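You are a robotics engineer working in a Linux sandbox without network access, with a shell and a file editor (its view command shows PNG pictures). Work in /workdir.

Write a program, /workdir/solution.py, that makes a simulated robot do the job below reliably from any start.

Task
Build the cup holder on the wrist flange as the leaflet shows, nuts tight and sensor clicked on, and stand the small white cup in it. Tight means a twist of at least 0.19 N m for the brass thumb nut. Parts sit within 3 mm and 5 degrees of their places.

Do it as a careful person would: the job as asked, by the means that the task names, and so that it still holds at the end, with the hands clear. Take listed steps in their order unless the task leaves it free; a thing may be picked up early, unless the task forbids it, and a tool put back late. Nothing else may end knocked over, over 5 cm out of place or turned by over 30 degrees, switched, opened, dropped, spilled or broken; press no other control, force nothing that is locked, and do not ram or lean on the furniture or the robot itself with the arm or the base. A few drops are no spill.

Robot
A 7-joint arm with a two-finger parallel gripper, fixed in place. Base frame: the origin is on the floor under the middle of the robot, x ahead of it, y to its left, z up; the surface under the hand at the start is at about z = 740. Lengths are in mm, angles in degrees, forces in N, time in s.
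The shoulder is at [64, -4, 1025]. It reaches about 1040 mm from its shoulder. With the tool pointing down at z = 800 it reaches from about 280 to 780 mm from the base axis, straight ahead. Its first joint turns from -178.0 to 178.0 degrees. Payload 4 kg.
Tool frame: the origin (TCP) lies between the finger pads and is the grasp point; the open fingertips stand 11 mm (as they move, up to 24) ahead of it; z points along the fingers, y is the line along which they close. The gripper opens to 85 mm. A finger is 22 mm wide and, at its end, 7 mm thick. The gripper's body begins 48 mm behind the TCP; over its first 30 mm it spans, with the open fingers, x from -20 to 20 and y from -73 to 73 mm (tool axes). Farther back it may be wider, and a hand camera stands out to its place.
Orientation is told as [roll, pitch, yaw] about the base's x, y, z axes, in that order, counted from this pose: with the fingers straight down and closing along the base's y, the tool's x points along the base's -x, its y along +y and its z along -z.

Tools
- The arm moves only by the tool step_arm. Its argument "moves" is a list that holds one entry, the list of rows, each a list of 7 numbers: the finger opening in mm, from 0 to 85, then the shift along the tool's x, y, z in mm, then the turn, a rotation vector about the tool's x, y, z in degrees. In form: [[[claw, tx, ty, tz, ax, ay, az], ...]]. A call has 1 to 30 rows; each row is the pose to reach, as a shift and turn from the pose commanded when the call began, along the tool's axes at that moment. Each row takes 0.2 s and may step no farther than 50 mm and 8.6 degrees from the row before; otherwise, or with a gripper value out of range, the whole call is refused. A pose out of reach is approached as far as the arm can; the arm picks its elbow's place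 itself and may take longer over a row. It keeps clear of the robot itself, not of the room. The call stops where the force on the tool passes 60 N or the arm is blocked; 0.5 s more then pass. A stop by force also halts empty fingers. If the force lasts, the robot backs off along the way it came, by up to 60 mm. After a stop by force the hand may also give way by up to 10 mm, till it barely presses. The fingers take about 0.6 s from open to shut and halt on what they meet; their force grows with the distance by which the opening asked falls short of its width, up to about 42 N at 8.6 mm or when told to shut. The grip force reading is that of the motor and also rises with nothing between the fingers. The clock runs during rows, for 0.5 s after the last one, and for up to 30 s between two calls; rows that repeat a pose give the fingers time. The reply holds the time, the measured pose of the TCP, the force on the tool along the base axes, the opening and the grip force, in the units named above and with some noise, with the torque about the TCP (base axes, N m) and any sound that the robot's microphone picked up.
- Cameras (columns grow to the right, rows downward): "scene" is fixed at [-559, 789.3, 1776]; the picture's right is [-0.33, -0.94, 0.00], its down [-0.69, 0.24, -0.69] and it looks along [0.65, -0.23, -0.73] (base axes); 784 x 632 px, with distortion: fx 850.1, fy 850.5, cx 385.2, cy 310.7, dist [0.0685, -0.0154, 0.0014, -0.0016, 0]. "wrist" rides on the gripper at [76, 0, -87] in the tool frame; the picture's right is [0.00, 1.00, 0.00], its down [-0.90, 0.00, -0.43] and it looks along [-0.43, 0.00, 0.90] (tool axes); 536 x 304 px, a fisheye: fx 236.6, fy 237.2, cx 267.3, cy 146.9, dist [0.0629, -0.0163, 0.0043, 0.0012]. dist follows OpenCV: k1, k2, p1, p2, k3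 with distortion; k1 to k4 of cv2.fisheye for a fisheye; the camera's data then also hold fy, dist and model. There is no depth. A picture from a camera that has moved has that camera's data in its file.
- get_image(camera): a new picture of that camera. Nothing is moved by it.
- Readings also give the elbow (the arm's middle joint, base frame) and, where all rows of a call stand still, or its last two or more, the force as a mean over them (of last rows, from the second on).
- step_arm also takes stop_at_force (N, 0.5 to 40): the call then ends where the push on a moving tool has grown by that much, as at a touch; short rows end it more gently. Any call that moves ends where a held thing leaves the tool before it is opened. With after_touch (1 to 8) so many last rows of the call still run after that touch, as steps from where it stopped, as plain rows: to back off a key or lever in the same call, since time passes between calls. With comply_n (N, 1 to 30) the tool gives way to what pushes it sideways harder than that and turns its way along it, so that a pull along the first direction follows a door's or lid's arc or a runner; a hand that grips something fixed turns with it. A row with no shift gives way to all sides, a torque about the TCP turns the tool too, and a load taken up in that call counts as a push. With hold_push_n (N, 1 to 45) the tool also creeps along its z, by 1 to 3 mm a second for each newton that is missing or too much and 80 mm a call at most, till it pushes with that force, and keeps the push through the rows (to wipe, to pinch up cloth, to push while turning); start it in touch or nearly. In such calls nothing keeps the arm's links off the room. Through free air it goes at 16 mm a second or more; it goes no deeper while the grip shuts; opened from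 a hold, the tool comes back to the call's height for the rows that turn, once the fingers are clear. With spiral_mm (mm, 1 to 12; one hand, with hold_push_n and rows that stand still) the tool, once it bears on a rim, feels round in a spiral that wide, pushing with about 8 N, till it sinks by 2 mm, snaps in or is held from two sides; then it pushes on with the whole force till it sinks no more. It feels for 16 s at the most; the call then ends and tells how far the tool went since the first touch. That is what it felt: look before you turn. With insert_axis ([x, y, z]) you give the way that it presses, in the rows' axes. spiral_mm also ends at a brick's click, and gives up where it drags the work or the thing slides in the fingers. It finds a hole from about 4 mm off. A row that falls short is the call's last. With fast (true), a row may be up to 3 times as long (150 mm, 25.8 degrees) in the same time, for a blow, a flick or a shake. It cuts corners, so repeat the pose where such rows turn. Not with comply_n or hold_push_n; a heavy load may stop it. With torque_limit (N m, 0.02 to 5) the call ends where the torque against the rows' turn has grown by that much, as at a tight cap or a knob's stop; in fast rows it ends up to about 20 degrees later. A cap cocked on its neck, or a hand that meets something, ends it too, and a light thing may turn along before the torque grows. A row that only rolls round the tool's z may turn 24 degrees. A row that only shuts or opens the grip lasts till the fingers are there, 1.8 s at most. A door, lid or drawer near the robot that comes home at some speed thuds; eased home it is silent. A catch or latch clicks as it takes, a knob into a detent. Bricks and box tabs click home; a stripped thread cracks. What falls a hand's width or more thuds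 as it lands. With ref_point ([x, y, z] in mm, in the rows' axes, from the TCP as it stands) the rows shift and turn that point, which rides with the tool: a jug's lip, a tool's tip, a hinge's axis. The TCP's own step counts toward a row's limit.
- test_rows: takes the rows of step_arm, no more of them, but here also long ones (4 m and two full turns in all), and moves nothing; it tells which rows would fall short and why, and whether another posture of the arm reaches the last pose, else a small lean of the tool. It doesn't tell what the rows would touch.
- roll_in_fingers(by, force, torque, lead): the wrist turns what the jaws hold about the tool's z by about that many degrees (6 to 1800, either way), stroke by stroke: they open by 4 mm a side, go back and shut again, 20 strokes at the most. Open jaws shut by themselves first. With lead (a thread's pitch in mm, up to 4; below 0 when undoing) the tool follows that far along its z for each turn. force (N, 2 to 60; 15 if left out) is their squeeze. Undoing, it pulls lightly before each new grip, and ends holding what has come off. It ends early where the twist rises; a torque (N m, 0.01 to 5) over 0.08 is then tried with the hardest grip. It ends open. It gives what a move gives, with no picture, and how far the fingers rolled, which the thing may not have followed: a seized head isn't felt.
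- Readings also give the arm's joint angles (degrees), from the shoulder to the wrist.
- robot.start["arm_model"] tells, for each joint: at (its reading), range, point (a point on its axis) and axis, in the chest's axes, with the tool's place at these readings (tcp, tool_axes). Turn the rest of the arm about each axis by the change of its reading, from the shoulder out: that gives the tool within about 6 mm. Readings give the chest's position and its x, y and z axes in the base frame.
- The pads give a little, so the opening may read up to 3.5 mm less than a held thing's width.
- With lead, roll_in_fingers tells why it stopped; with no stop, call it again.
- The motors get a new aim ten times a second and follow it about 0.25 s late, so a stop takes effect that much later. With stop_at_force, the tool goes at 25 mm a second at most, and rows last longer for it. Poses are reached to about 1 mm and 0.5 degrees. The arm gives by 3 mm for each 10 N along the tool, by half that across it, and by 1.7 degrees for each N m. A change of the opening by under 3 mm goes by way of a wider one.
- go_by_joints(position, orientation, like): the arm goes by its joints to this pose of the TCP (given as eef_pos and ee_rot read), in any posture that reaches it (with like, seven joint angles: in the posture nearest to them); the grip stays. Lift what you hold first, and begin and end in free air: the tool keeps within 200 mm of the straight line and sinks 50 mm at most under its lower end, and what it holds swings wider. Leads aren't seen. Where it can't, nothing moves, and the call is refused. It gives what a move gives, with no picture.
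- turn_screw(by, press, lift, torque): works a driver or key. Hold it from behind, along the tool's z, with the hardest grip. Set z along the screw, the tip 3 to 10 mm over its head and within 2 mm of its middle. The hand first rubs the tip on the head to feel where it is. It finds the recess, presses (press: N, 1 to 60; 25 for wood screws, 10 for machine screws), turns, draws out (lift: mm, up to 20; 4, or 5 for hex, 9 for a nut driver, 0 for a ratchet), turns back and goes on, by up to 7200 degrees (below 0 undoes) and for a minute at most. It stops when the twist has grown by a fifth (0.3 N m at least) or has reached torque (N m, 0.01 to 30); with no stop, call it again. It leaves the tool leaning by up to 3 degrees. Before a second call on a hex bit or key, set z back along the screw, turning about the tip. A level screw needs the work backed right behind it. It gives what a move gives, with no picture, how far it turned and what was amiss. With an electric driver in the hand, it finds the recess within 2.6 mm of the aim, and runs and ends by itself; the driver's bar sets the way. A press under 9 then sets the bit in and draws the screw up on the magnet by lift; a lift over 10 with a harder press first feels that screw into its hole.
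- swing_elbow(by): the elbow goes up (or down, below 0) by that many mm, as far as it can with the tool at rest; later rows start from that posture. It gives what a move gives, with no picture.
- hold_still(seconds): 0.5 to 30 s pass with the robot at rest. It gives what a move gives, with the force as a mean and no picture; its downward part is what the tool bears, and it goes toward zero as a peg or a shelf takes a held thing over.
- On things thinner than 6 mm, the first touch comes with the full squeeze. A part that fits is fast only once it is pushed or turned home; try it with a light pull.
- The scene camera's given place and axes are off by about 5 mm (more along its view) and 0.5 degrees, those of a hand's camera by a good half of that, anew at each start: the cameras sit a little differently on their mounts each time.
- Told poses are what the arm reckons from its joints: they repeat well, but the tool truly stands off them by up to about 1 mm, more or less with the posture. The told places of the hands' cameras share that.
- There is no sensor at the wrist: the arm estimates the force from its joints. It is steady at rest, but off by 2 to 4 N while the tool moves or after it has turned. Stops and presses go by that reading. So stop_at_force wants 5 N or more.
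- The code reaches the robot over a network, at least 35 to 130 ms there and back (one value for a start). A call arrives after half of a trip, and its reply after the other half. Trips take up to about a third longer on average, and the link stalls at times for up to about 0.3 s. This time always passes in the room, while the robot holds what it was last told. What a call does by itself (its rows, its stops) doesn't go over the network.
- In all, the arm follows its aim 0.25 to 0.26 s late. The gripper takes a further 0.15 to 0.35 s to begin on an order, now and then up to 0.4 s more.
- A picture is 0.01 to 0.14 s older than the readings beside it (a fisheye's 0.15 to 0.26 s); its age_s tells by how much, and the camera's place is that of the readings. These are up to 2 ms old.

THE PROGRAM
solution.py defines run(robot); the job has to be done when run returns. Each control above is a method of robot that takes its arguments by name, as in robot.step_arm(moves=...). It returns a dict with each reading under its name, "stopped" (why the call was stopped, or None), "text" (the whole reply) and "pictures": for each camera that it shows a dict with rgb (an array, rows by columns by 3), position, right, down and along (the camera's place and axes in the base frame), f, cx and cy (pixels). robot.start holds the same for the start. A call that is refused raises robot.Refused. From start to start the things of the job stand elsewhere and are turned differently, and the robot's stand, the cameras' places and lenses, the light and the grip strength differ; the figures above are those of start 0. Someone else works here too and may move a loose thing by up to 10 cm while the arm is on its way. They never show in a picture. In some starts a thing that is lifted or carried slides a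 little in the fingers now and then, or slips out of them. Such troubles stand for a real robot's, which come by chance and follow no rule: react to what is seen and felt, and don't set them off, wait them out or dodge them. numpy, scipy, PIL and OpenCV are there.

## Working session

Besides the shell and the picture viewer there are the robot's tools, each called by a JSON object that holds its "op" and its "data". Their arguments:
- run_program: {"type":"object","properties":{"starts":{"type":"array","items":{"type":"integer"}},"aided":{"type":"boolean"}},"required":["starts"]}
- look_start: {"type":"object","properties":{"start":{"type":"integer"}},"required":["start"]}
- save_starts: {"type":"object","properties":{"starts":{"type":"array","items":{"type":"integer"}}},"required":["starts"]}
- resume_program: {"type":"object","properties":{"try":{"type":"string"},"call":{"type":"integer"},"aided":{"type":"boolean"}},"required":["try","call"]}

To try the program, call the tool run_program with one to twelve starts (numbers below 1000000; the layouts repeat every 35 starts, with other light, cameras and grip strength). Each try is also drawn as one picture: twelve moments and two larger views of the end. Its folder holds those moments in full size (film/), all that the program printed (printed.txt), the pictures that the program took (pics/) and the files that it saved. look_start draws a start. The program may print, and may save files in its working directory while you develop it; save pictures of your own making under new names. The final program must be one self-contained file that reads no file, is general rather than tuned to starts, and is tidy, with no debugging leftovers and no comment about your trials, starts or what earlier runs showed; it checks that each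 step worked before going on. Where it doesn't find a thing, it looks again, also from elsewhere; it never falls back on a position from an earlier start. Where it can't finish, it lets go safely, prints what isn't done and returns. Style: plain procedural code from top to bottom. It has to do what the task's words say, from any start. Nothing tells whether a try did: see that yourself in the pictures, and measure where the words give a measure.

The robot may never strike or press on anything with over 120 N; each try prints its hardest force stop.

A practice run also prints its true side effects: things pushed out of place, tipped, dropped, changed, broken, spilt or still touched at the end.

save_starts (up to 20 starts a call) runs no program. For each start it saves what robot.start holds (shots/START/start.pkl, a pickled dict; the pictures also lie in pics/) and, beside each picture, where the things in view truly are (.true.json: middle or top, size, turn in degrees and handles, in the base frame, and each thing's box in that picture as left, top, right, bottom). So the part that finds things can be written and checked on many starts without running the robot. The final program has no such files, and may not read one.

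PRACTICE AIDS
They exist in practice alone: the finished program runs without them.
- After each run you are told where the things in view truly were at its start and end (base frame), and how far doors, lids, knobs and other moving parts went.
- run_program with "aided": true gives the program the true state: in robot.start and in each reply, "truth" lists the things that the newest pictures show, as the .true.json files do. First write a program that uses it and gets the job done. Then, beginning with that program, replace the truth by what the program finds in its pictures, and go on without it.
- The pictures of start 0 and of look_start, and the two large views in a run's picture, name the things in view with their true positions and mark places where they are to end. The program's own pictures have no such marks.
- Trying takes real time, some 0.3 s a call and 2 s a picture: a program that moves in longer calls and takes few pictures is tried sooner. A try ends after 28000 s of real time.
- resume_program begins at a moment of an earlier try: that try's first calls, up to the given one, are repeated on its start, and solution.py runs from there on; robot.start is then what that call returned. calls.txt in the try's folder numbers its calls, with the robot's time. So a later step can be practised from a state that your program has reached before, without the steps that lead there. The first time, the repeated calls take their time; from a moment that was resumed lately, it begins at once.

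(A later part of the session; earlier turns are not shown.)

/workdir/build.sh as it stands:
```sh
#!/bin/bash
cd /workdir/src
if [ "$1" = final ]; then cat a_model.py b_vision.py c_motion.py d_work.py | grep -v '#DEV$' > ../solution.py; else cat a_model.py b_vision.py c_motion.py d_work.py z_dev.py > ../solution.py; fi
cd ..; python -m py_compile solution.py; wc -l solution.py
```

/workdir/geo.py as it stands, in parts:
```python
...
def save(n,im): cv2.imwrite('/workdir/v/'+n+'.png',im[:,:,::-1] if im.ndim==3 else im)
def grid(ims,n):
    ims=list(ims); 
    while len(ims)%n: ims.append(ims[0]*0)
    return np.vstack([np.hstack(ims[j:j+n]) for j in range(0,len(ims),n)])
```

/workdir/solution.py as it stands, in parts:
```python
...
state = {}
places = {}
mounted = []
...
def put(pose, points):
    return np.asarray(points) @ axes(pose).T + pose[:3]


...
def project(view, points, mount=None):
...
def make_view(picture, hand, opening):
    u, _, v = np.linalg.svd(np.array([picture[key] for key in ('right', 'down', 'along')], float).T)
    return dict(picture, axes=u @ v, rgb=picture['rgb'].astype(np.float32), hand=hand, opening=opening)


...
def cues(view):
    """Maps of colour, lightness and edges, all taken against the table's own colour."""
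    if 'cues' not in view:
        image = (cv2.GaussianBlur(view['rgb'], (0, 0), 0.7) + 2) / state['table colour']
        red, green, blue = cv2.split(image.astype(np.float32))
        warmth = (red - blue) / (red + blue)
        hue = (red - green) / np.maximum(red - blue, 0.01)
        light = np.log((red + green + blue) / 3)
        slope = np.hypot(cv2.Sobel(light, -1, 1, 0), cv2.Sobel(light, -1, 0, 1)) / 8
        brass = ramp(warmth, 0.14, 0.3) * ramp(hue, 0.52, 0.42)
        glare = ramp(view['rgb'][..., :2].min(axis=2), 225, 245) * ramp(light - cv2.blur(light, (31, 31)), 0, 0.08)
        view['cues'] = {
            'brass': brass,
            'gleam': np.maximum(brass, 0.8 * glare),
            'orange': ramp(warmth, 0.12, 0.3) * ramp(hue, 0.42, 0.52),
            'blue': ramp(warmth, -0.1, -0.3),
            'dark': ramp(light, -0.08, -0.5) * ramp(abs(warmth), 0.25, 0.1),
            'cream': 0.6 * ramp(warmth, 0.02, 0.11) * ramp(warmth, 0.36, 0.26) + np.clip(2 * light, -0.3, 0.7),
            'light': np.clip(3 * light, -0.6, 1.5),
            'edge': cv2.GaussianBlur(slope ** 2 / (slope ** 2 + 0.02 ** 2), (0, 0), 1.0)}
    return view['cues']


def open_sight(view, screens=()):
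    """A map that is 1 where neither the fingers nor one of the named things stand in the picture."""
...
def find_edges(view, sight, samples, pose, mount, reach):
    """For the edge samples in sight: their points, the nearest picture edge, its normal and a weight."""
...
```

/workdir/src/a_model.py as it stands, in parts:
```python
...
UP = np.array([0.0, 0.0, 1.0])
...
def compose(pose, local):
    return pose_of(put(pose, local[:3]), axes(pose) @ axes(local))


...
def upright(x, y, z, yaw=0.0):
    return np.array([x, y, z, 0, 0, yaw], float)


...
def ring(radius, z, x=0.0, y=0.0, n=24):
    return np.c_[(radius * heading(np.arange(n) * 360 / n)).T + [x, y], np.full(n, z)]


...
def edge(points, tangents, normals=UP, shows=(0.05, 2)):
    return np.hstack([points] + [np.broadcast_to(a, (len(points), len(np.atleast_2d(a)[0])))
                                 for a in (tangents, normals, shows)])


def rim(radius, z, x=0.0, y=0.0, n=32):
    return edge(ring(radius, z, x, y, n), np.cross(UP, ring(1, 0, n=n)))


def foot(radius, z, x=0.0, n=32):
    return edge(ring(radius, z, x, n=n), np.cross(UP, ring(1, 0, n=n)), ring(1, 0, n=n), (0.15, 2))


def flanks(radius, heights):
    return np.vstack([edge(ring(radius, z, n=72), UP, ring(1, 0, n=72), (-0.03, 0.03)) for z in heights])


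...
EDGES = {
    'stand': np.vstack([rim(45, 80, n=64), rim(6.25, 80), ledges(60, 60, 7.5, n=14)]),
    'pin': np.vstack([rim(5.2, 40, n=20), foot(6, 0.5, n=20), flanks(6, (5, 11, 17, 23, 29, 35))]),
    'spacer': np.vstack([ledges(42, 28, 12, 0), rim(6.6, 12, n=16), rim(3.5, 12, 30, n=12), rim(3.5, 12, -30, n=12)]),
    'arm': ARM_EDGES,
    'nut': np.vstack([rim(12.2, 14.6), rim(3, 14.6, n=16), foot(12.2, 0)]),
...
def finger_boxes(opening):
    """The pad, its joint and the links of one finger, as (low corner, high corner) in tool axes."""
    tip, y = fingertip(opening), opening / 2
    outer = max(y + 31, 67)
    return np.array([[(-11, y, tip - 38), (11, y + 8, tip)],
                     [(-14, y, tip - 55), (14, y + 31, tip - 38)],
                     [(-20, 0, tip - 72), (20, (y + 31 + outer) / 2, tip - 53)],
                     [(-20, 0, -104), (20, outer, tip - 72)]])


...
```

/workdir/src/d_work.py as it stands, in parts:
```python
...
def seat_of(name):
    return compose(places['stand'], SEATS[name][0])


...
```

View /workdir/runs/014_start0/film.png

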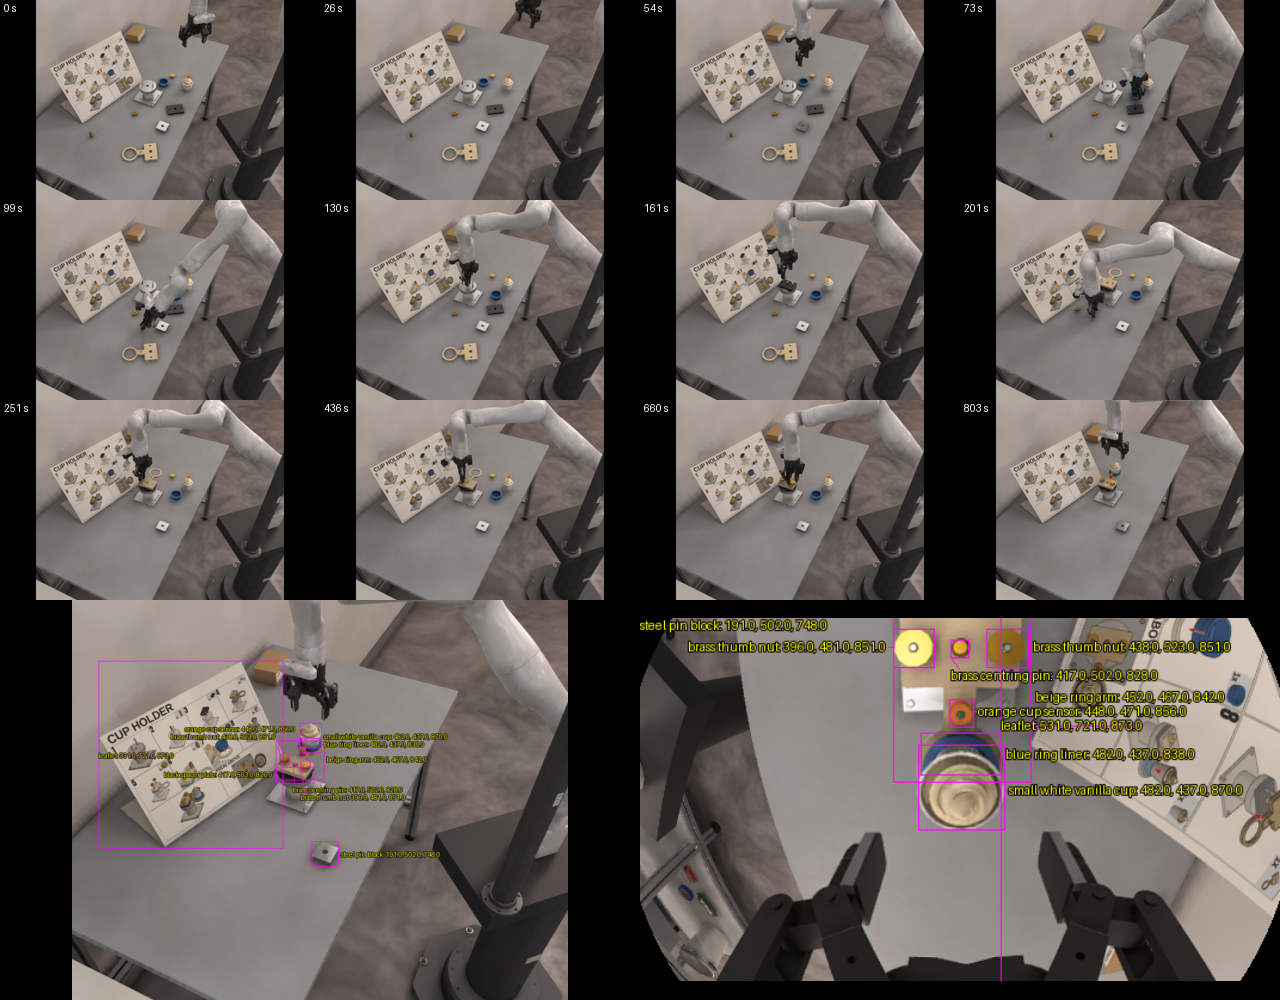

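```bash
cd /workdir; f=runs/014_start0/out.txt; grep -v '^#     ' $f | grep -v '# picture' | cut -c1-150 | tail -n +121 | grep -v spot; tail -n 3 $f | cut -c1-200; grep -n "tighten" $f | head -24 | cut -c1-330; grep -n "insert>.*\(press\|feel\)" $f | cut -c1-400
```

```text
# held {'name': 'liner', 'pose': array([  0.36,   0.  , -33.5 ,   0.  ,  -0.  ,   0.  ]), 'width': 59.6, 'opening': 74}
# in hand [ 0.28  0.45 -0.01  0.   -0.   -0.  ] 0.9333333333333333
# short 5.7999999999999545 [-1.85  1.47  5.8  -0.1   0.2  -0.2 ]
# short after spiral 1.7000000000000455 [-2.05  1.07  1.7   2.   -0.3   0.3 ]
# TROUBLE the liner does not go onto its seat
# put down [515.26 320.25 740.     0.     0.   215.68]
# grasp liner {'pose': array([ 515.37,  320.33,  773.89,    0.  ,   -0.  , -150.1 ]), 'width': 60, 'opening': 74, 'proper': True, 'room': np.float64(1
# low [515.14 319.53 740.     0.    -0.     0.  ] 0.9875
# both [515.43 319.79 740.47   0.    -0.     0.  ]
# held {'name': 'liner', 'pose': array([  0.24,   0.  , -33.5 ,   0.1 ,   0.  ,   0.  ]), 'width': 58.8, 'opening': 74}
# in hand [-0.1   0.62  0.51 -0.   -0.   -0.  ] 0.9090909090909091
# short -2.0001183172729498 [ 0.02  0.51 -2.    0.1  -0.2   0.  ]
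# MOUNTED liner [ 0.33  0.62 -2.16  0.    0.    0.  ] 1.0 0.97199386
# grasp cup {'pose': array([ 397.5 ,  277.89,  798.58,    0.  ,   -0.  , -135.1 ]), 'width': 57, 'opening': 74, 'proper': True, 'room': np.float64(99.
# low [400.42 281.55 740.     0.    -0.     0.  ] 0.5416666666666666
# both [400.01 279.89 740.85   0.    -0.     0.  ]
# held {'name': 'cup', 'pose': array([  0.14,   0.  , -58.7 ,  -0.1 ,  -0.  ,   0.  ]), 'width': 54.8, 'opening': 74}
# in hand [ 0.11  0.1  -0.01  0.    0.    0.  ] 0.7692307692307693
# short -2.5996011661983403 [ 0.36 -0.1  -2.6  -0.1   0.1   0.2 ]
# MOUNTED cup [  4.77  -4.05 -12.33   0.     0.     0.  ] 0.9375 1.0735977
#       truth pin[417, 502, 828]/-69/0 plate[417, 503, 826]/135/0 arm[452, 467, 842]/-45/0 liner[482, 437, 838]/9/0 cup[482, 437, 870]/-45/0 nut[438, 523, 851]/-151/0 nut[396, 481, 851]/-66/0 sensor[4
# MOUNTED cup [  4.77  -4.05 -12.33   0.     0.     0.  ] 0.9375 1.0735977
#     run>move>follow 803.2 [481.4, 437.2, 957.7] [0.1, 0.2, -44.9] F [0.3, 0.3, 0.0] Tz 0.01 w 74.4 0.0 j [-29, 77]  
304:#     run>install>tighten 313.5 [437.9, 523.3, 877.2] [-0.6, -0.3, 54.9] F [4.4, -0.3, 1.2] Tz -0.1 w 37.2 0.0 j [30, -167] ['fingers rolled: 890.0', 'strokes: 6'] 
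305:#     run>install>tighten 385.7 [438.1, 523.5, 873.6] [-0.3, 0.2, 64.3] F [3.9, 0.9, 0.9] Tz -0.12 w 37.2 0.1 j [26, -159] ['fingers rolled: 890.0', 'strokes: 6'] 
306:#     run>install>tighten 436.0 [438.6, 523.4, 873.0] [0.4, -0.1, -101.4] F [3.9, 1.4, -0.2] Tz 0.0 w 36.4 0.0 j [-14, 18] ['fingers rolled: 399.0', 'strokes: 5', 'stopped: the twist at the wrist rose to the torque asked for'] the twist at the wrist rose to the torque asked for
308:#     tighten>travel>follow 439.4 [438.9, 523.9, 917.0] [0.3, -0.2, -135.2] F [3.7, 1.7, 0.9] Tz -0.03 w 40.4 0.0 j [-8, -12]  
309:#     tighten>move>follow 440.3 [438.5, 523.3, 888.9] [0.1, 0.3, -135.2] F [4.2, 1.0, 0.7] Tz 0.03 w 40.4 0.1 j [-8, -13]  
310:#     tighten>feel>follow 442.3 [438.7, 523.3, 872.8] [-0.4, 0.0, -135.2] F [-0.7, -0.3, 1.4] Tz 0.03 w 40.4 0.0 j [-8, -12]  
311:#     install>tighten>grip 443.9 [438.5, 523.4, 872.7] [-0.3, 0.0, -135.1] F [-1.1, 0.5, 0.6] Tz 0.08 w 24.4 41.7 j [-8, -12]  
312:#     run>install>tighten 445.0 [438.4, 523.4, 872.7] [-0.3, 0.0, -135.0] F [-1.6, -0.2, 1.5] Tz -0.04 w 24.4 41.8 j [-8, -12]  
313:#     install>tighten>follow 446.1 [438.5, 523.4, 872.6] [-0.4, 0.0, -146.8] F [-1.8, 2.4, 1.1] Tz 0.23 w 24.8 41.8 j [-6, -23]  
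314:#     run>install>tighten 447.2 [438.5, 523.4, 872.6] [-0.4, 0.0, -147.0] F [-1.4, 1.7, 0.7] Tz 0.08 w 24.8 42.1 j [-6, -23]  
316:#     install>tighten>follow 448.2 [438.5, 523.4, 872.5] [-0.4, 0.0, -158.9] F [-1.7, 0.3, 0.2] Tz 0.16 w 24.8 41.7 j [-3, -34]  
317:#     run>install>tighten 449.3 [438.5, 523.4, 872.5] [-0.4, -0.1, -159.1] F [-1.9, 0.6, 0.0] Tz 0.06 w 24.8 42.1 j [-3, -34]  
319:#     install>tighten>follow 450.3 [438.5, 523.3, 872.5] [-0.4, -0.1, -170.3] F [-2.1, -0.2, 2.0] Tz 0.39 w 24.4 41.9 j [-1, -44]  
320:#     run>install>tighten 451.4 [438.5, 523.3, 872.5] [-0.4, -0.1, -170.6] F [-2.3, -0.1, 2.2] Tz 0.13 w 24.4 41.7 j [-1, -45]  
322:#     install>tighten>grip 453.0 [438.6, 523.3, 872.6] [-0.4, -0.1, -171.2] F [-2.4, 0.1, 1.9] Tz -0.07 w 34.4 0.1 j [0, -45]  
323:#     run>install>tighten 454.1 [438.5, 523.3, 872.4] [-0.4, -0.1, -171.2] F [-2.4, 0.2, 2.1] Tz -0.09 w 34.4 0.0 j [0, -45]  
360:#     run>install>tighten 539.2 [396.1, 480.3, 877.5] [0.5, 0.2, 54.2] F [0.8, -0.6, 0.4] Tz 0.05 w 37.2 0.0 j [31, -164] ['fingers rolled: 890.0', 'strokes: 6'] 
361:#     run>install>tighten 610.8 [396.0, 480.8, 877.1] [-0.1, -0.1, 53.6] F [2.5, 0.8, 0.0] Tz 0.07 w 37.2 0.2 j [31, -165] ['fingers rolled: 900.0', 'strokes: 6'] 
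362:#     run>install>tighten 660.4 [395.9, 480.9, 876.1] [-0.1, -0.2, -166.3] F [1.4, -1.0, -1.1] Tz -0.01 w 37.2 0.0 j [-3, -42] ['fingers rolled: 373.0', 'strokes: 5', 'stopped: the twist at the wrist rose to the torque asked for'] the twist at the wrist rose to the torque asked for
364:#     tighten>travel>follow 663.1 [396.3, 481.5, 916.0] [0.0, -0.1, -135.3] F [1.7, 1.2, -1.0] Tz -0.07 w 40.4 0.1 j [-10, -15]  
365:#     tighten>move>follow 663.9 [396.1, 480.8, 890.0] [0.0, -0.1, -135.4] F [1.3, 0.4, -2.1] Tz 0.05 w 40.4 0.2 j [-10, -15]  
366:#     tighten>feel>follow 665.9 [396.6, 481.0, 872.7] [0.0, -0.1, -134.9] F [-0.3, -0.4, 3.4] Tz 0.25 w 40.4 0.1 j [-10, -15]  
367:#     install>tighten>grip 667.3 [396.4, 481.2, 872.7] [0.0, -0.1, -134.9] F [-1.4, 0.7, 2.7] Tz 0.23 w 24.4 41.6 j [-10, -15]  
368:#     run>install>tighten 668.4 [396.4, 481.1, 872.6] [-0.1, -0.1, -134.9] F [-1.4, 0.4, 2.6] Tz 0.1 w 24.4 41.7 j [-10, -15]  
144:#     insert>feel>follow 124.7 [417.9, 502.5, 868.7] [-0.3, -0.2, -134.9] F [-0.6, 0.2, 0.8] Tz 0.15 w 12.0 41.9 j [14, -2] ["stopped in row 7: the force on the tool changed by as much as was asked; the commanded pose now lies on the row's line, as far along as the tool got"] stopped in row 7: the force on the tool changed by as much as was asked; the commanded pose now lies on the row's line,
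146:#     install>insert>press 130.2 [415.6, 501.2, 856.6] [0.3, 0.7, -135.1] F [2.0, -0.8, 2.2] Tz 0.1 w 12.0 42.0 j [13, -3] ['the tool went since the first touch: [-2.4, -1.1, -12.1]', 'stopped in row 8: it sank and bears again, or is held from two sides; the commanded pose is now the measured one'] stopped in row 8: it sank and bears again, or is held from two sides; the commanded pose is now 
183:#     insert>feel>follow 157.0 [417.8, 503.1, 843.1] [0.0, -0.1, -134.9] F [1.0, 0.9, 2.8] Tz 0.12 w 56.0 41.4 j [13, -3] ["stopped in row 20: the force on the tool changed by as much as was asked; the commanded pose now lies on the row's line, as far along as the tool got"] stopped in row 20: the force on the tool changed by as much as was asked; the commanded pose now lies on the row's line,
217:#     insert>feel>follow 186.2 [449.1, 470.4, 859.3] [0.0, -0.2, 135.0] F [-0.7, -0.6, 2.6] Tz 0.15 w 24.0 41.5 j [32, -79]  
302:#     insert>feel>follow 250.6 [439.3, 524.4, 878.9] [-0.1, 0.0, -135.0] F [1.8, 1.7, 2.1] Tz 0.06 w 24.0 41.5 j [12, -4] ["stopped in row 7: the force on the tool changed by as much as was asked; the commanded pose now lies on the row's line, as far along as the tool got"] stopped in row 7: the force on the tool changed by as much as was asked; the commanded pose now lies on the row's line, a
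358:#     insert>feel>follow 476.8 [396.1, 481.0, 879.9] [0.3, 0.0, -135.1] F [1.2, -1.0, 2.3] Tz 0.13 w 24.4 41.8 j [-9, -15]  
413:#     insert>feel>follow 702.0 [448.4, 471.2, 879.6] [0.0, 0.0, -44.9] F [-2.0, -0.1, -0.2] Tz 0.2 w 16.0 42.2 j [-29, 70] ['heard: snap', "stopped in row 8: the force on the tool changed by as much as was asked; the commanded pose now lies on the row's line, as far along as the tool got"] stopped in row 8: the force on the tool changed by as much as was asked; the commanded pose now lies on t
447:#     insert>feel>follow 727.2 [480.2, 438.9, 867.3] [-0.1, 0.2, -45.3] F [-0.4, 2.4, 2.9] Tz 0.11 w 59.6 20.0 j [-29, 74] ["stopped in row 9: the force on the tool changed by as much as was asked; the commanded pose now lies on the row's line, as far along as the tool got"] stopped in row 9: the force on the tool changed by as much as was asked; the commanded pose now lies on the row's line, 
449:#     install>insert>press 735.9 [480.0, 438.5, 863.2] [2.0, -0.3, -44.8] F [0.4, 2.6, 1.6] Tz -0.06 w 59.6 19.3 j [-29, 73] ['the tool went since the first touch: [-0.3, -0.5, -3.9]', 'stopped in row 8: it sank and bears again, or is held from two sides; the commanded pose is now the measured one'] stopped in row 8: it sank and bears again, or is held from two sides; the commanded pose is now
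486:#     insert>feel>follow 770.6 [482.2, 437.9, 859.5] [0.0, -0.2, -45.1] F [1.2, -0.5, 2.1] Tz 0.21 w 58.8 16.1 j [-28, 74]  
519:#     insert>feel>follow 798.6 [482.5, 437.1, 888.1] [0.0, 0.1, -44.9] F [0.4, -1.3, -1.5] Tz 0.06 w 54.8 8.9 j [-29, 76]  
```

```bash
cd /workdir; f=runs/014_start0/out.txt; sed -n '440,447p' $f | cut -c1-170; grep "picture" $f | tail -1; cat > vis.py <<'E'
import pickle,glob,sys
from solution import *
import solution as S, geo
S.dev_log=lambda *a:None
def load(run):
    f=open(glob.glob(f'/workdir/runs/{run}*/views.pkl')[0],'rb'); D={}
    while 1:
        try: d=pickle.load(f)
        except EOFError: return D
        d['view']=make_view(d['picture'],d['hand'],d['width']); D[d['n']]=d
def use(d):
    state['mount']=d['mount']; state['table colour']=d['colour']; places.clear(); places.update(d['places']); mounted[:]=d['mounted']
    return d['view']
def crop(view,samples,pose,size=360,text='',scr=()):
    sight=open_sight(view,scr); pts,found,n,w=find_edges(view,sight,samples,pose,state['mount'],1.5)
    al=project(view,put(pose,samples[:,:3])); uv=project(view,put(pose,pts)); c=(al.min(0)+al.max(0))/2; k=size/2/max(np.ptp(al,axis=0).max()*.7,14)
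    M=np.array([[k,0,size/2-k*c[0]],[0,k,size/2-k*c[1]]]); im=cv2.warpAffine(view['rgb']*(.6+.4*sight[...,None]),M,(size,size),flags=cv2.INTER_CUBIC).clip(0,255).astype(np.uint8)
    for u,f,ww in zip(uv@M[:,:2].T+M[:,2],found@M[:,:2].T+M[:,2],w):
        cv2.circle(im,(int(u[0]*16),int(u[1]*16)),20,(255,0,0),-1,cv2.LINE_AA,4)
        if ww>.3: cv2.circle(im,(int(f[0]*16),int(f[1]*16)),14,(0,255,0),-1,cv2.LINE_AA,4)
    cv2.putText(im,text,(4,14),0,.5,(0,255,255),1); return im
E
grep -B3 -E "^# (low|in hand|spot (pin|first nut|sensor|cup) )" $f | grep -E "picture|^# (low|in hand)" | awk '{printf "%s ", ($2=="picture")?$3:$2}'; echo; grep -A2 "^# held" $f | grep -E "held|picture" | awk '{printf "%s ", ($2=="picture")?$3:$4 $5}'
```

```text
#     pick_up>move>follow 719.7 [363.6, 361.2, 929.2] [-0.1, 0.0, -120.1] F [0.1, -0.4, -1.0] Tz 0.02 w 59.6 19.9 j [-15, 3]  
#     insert>travel>follow 722.5 [482.3, 436.9, 928.4] [-0.2, 0.0, -45.2] F [0.2, -0.5, -0.7] Tz 0.02 w 59.6 19.6 j [-30, 76]  
#     insert>move>follow 723.5 [482.6, 437.2, 882.4] [-0.2, 0.0, -45.3] F [0.8, -0.8, 1.7] Tz 0.06 w 59.6 20.4 j [-29, 75]  
#     install>insert>look 724.6 [482.1, 437.3, 882.8] [-0.2, 0.0, -45.3] F [0.6, -1.4, 0.2] Tz 0.1 w 59.6 20.5 j [-29, 75]  
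# picture 57 wall 824
#       truth pin[417, 502, 828]/-69/0 plate[417, 503, 826]/135/0 arm[452, 467, 842]/-45/0 liner[483, 437, 861]/1/0 nut[438, 523, 851]/-151/0 nut[396, 481, 851]/-66/0 sen
# in hand [ 0.28  0.45 -0.01  0.   -0.   -0.  ] 0.9333333333333333
#     insert>feel>follow 727.2 [480.2, 438.9, 867.3] [-0.1, 0.2, -45.3] F [-0.4, 2.4, 2.9] Tz 0.11 w 59.6 20.0 j [-29, 74] ["stopped in row 9: the force on the tool chang
# picture 67 wall 908
12 13 low 15 16 low 19 low 21 in 23 24 low 26 in 29 low 31 in 33 34 low 35 36 37 low 40 low 42 in 44 45 low 47 in 49 50 low 52 in 54 55 low 57 in 58 59 low 61 in 63 64 low 66 in 
'liner','pose': 14 'pin','pose': 17 'pin','pose': 20 'spacer','pose': 25 'arm','pose': 30 'firstnut', 38 'firstnut', 41 'secondnut', 46 'sensor','pose': 51 'liner','pose': 56 'liner','pose': 60 'cup','pose': 65 
```

```bash
cd /workdir; cat > t15.py <<'E'
from vis import *
D=load('014'); ims=[]
for n,k,p in ((15,'pin',(255,835.3)),(16,'pin',(255,835.3)),(17,'pin',(255,835.3)),(18,'pin',(210.9,597.6)),(19,'pin',(210.9,597.6)),(20,'pin',(210.9,597.6)),(21,'pin',None),(22,'pin',0),
   (39,'nut',(294.3,570)),(40,'nut',(294.3,570)),(41,'nut',(294.3,570)),(42,'nut',None),(49,'sensor',(475.9,235.3)),(50,'sensor',(475.9,235.3)),(52,'sensor',None),(63,'cup',(400,280)),(64,'cup',(400,280)),(66,'cup',None),(57,'liner',None),(26,'spacer',None)):
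    d=D[n]; v=use(d)
    pose=compose(d['hand'],d['held']['pose']) if p is None else seat_of(k) if p==0 else upright(*p,740)
    ims.append(crop(v,EDGES[k],pose,300,str(n)))
geo.save('fits',geo.grid(ims,5))
E
python t15.py
```

```text
(no output)
```

View /workdir/v/fits.png

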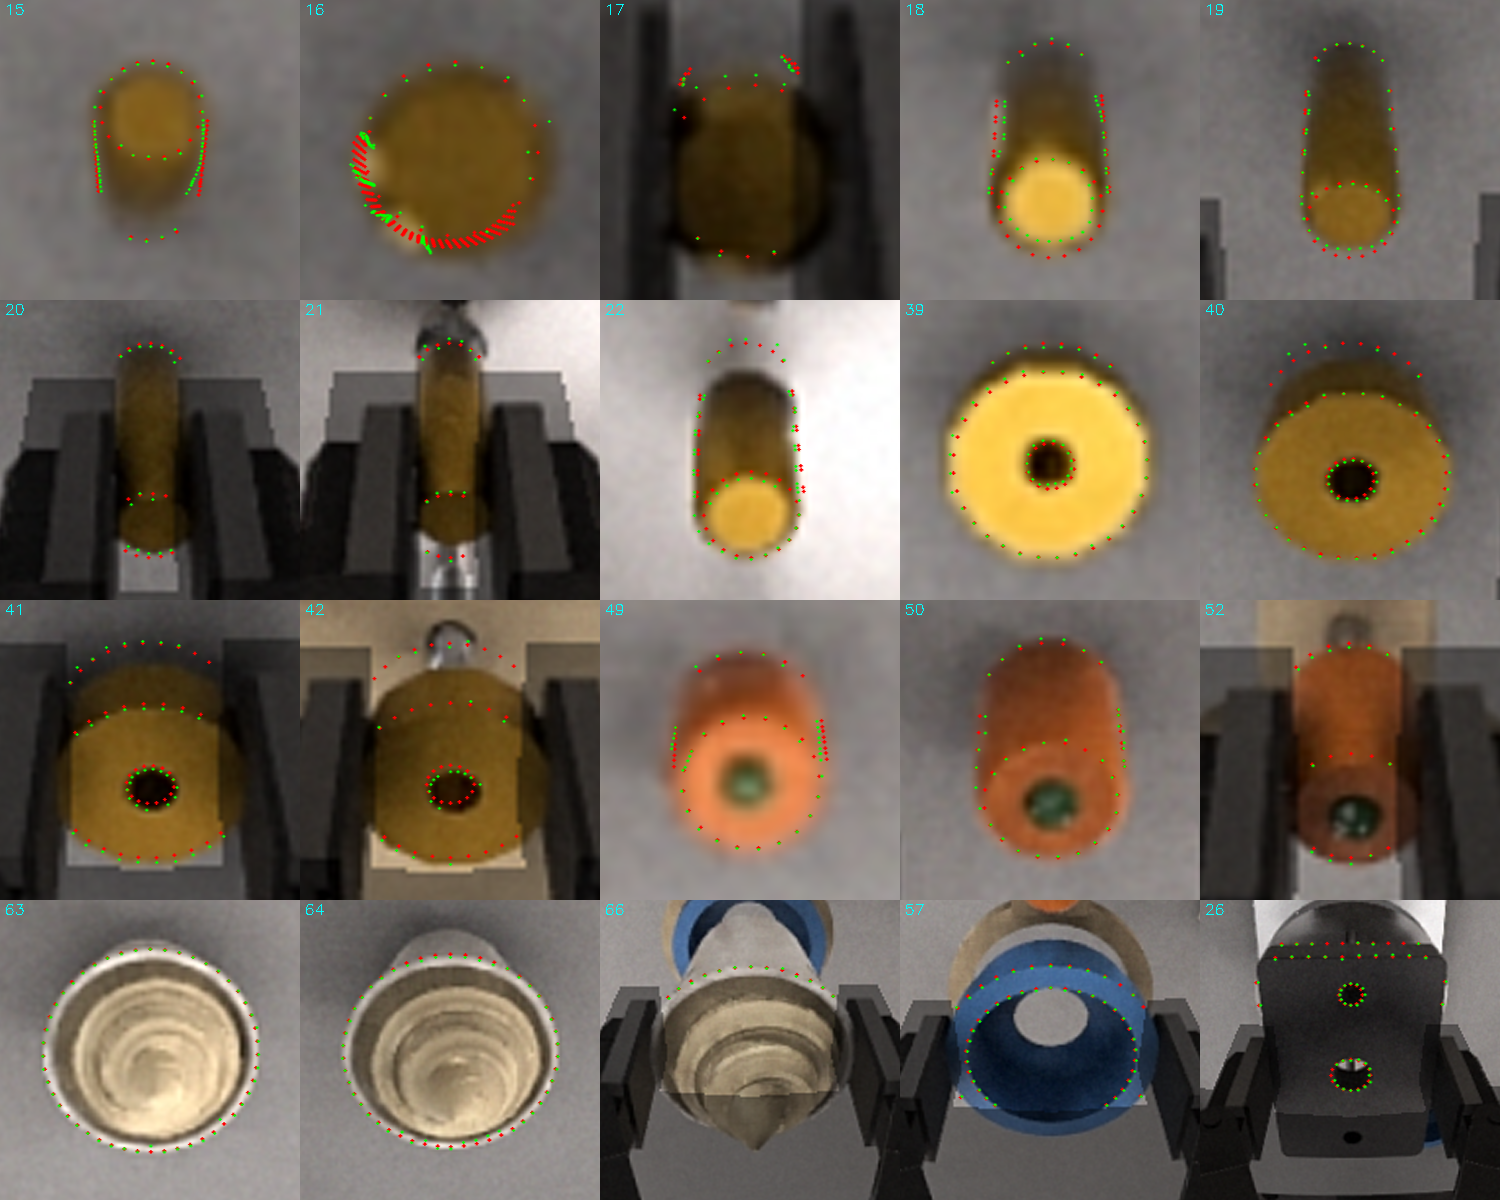

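```bash
cd /workdir; cat > t16.py <<'E'
from vis import *
D=load('014')
from scipy.optimize import minimize
# size of each circle from several views with free place
def dims(kind,groups,make,p0):
    p=np.array(p0,float); poses=[upright(*g[1],740) for g in groups]
    for it in range(4):
        F=[]
        for g,pose in zip(groups,poses):
            for n in g[0]:
                v=use(D[n]); sm=make(p); sm=np.c_[sm,np.arange(len(sm))]
                ids=sm.copy(); pts,found,nr,w=find_edges(v,open_sight(v),sm[:,:11],pose,state['mount'],2.5 if it<2 else 1.5)
                idx=[int(np.argmin(abs(sm[:,:3]-q).sum(1))) for q in pts]; F.append((groups.index(g),v,idx,found,nr,w))
        def res(x):
            sm=make(x[:len(p)]); return np.concatenate([((project(v,sm[idx,:3]+[*x[len(p)+2*g:len(p)+2*g+2],740])-f)*nr).sum(1)*w for g,v,idx,f,nr,w in F]+[.05*(x[:len(p)]-p0)])
        r=least_squares(res,np.r_[p,np.concatenate([q[:2] for q in poses])],loss='cauchy',f_scale=.4); p=r.x[:len(p)]; poses=[upright(*r.x[len(p)+2*g:len(p)+2*g+2],740) for g in range(len(groups))]
    print(kind,p,[q[:2] for q in poses],np.median(abs(r.fun)))
far=lambda r,z: edge(ring(r,z,n=32),np.cross(UP,ring(1,0,n=32)),-ring(1,0,n=32),(.05,2))
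dims('pin',[([15,16],(255,835.3)),([18,19,20],(210.9,597.6))],lambda p:np.vstack([foot(p[0],40),far(p[1],39),foot(p[2],1),flanks(p[3],(11,17,23,29))]),[5.2,6,6,6])
dims('nut',[([39,40,41],(294.3,570)),([44,45,46],(520.7,320.5)),([32,33],(318.6,605.4))],lambda p:np.vstack([rim(p[0],p[1]),rim(p[2],p[1],n=16),foot(p[0],p[3])]),[12.2,14.6,3,4.5])
dims('sensor',[([49,50,51],(475.9,235.3))],lambda p:np.vstack([foot(p[0],22),far(p[1],22),foot(p[2],0),flanks(p[3],(4,8,12,16))]),[7,7,8,8])
dims('cup',[([63,64,65],(400,280))],lambda p:np.vstack([rim(p[0],p[1],n=48),foot(p[2],0)]),[28.5,54.5,19])
dims('liner',[([12,13,14],(479.7,391.2)),([54,55,56],(363.7,361.2))],lambda p:np.vstack([rim(p[0],p[1]),rim(p[2],p[1]),foot(p[3],0),foot(p[0],p[4]),rim(p[5],p[6])]),[30,24,23.6,26.5,14,12,3.5])
E
python - <<'E'
s=open('/workdir/src/a_model.py').read()
s=s.replace("""[(-20, 0, tip - 72), (20, (y + 31 + outer) / 2, tip - 53)],
                     [(-20, 0, -104), (20, outer, tip - 72)]])""","""[(-20, y - 5, tip - 72), (20, (y + 31 + outer) / 2, tip - 53)],
                     [(-20, 0, -104), (20, outer, min(tip - 72, -48))]])""")
open('/workdir/src/a_model.py','w').write(s)
E
./build.sh; python t16.py
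```

```text
983 solution.py
pin [4.56 5.49 5.6  5.72] [array([254.87, 835.05]), array([211.09, 598.1 ])] 0.19915596630385476
nut [12.25 15.73  3.04  5.84] [array([294.59, 570.26]), array([521.2 , 320.49]), array([318.92, 605.8 ])] 0.20089652246026002
sensor [6.94 7.   8.23 7.96] [array([475.83, 235.23])] 0.24904114627186294
cup [27.27 55.51 18.15] [array([401.18, 280.8 ])] 0.30891856814815266
liner [29.61 25.5  23.43 26.06 15.24 11.88  4.48] [array([480.32, 391.49]), array([364.16, 361.6 ])] 0.15889807571721817
```

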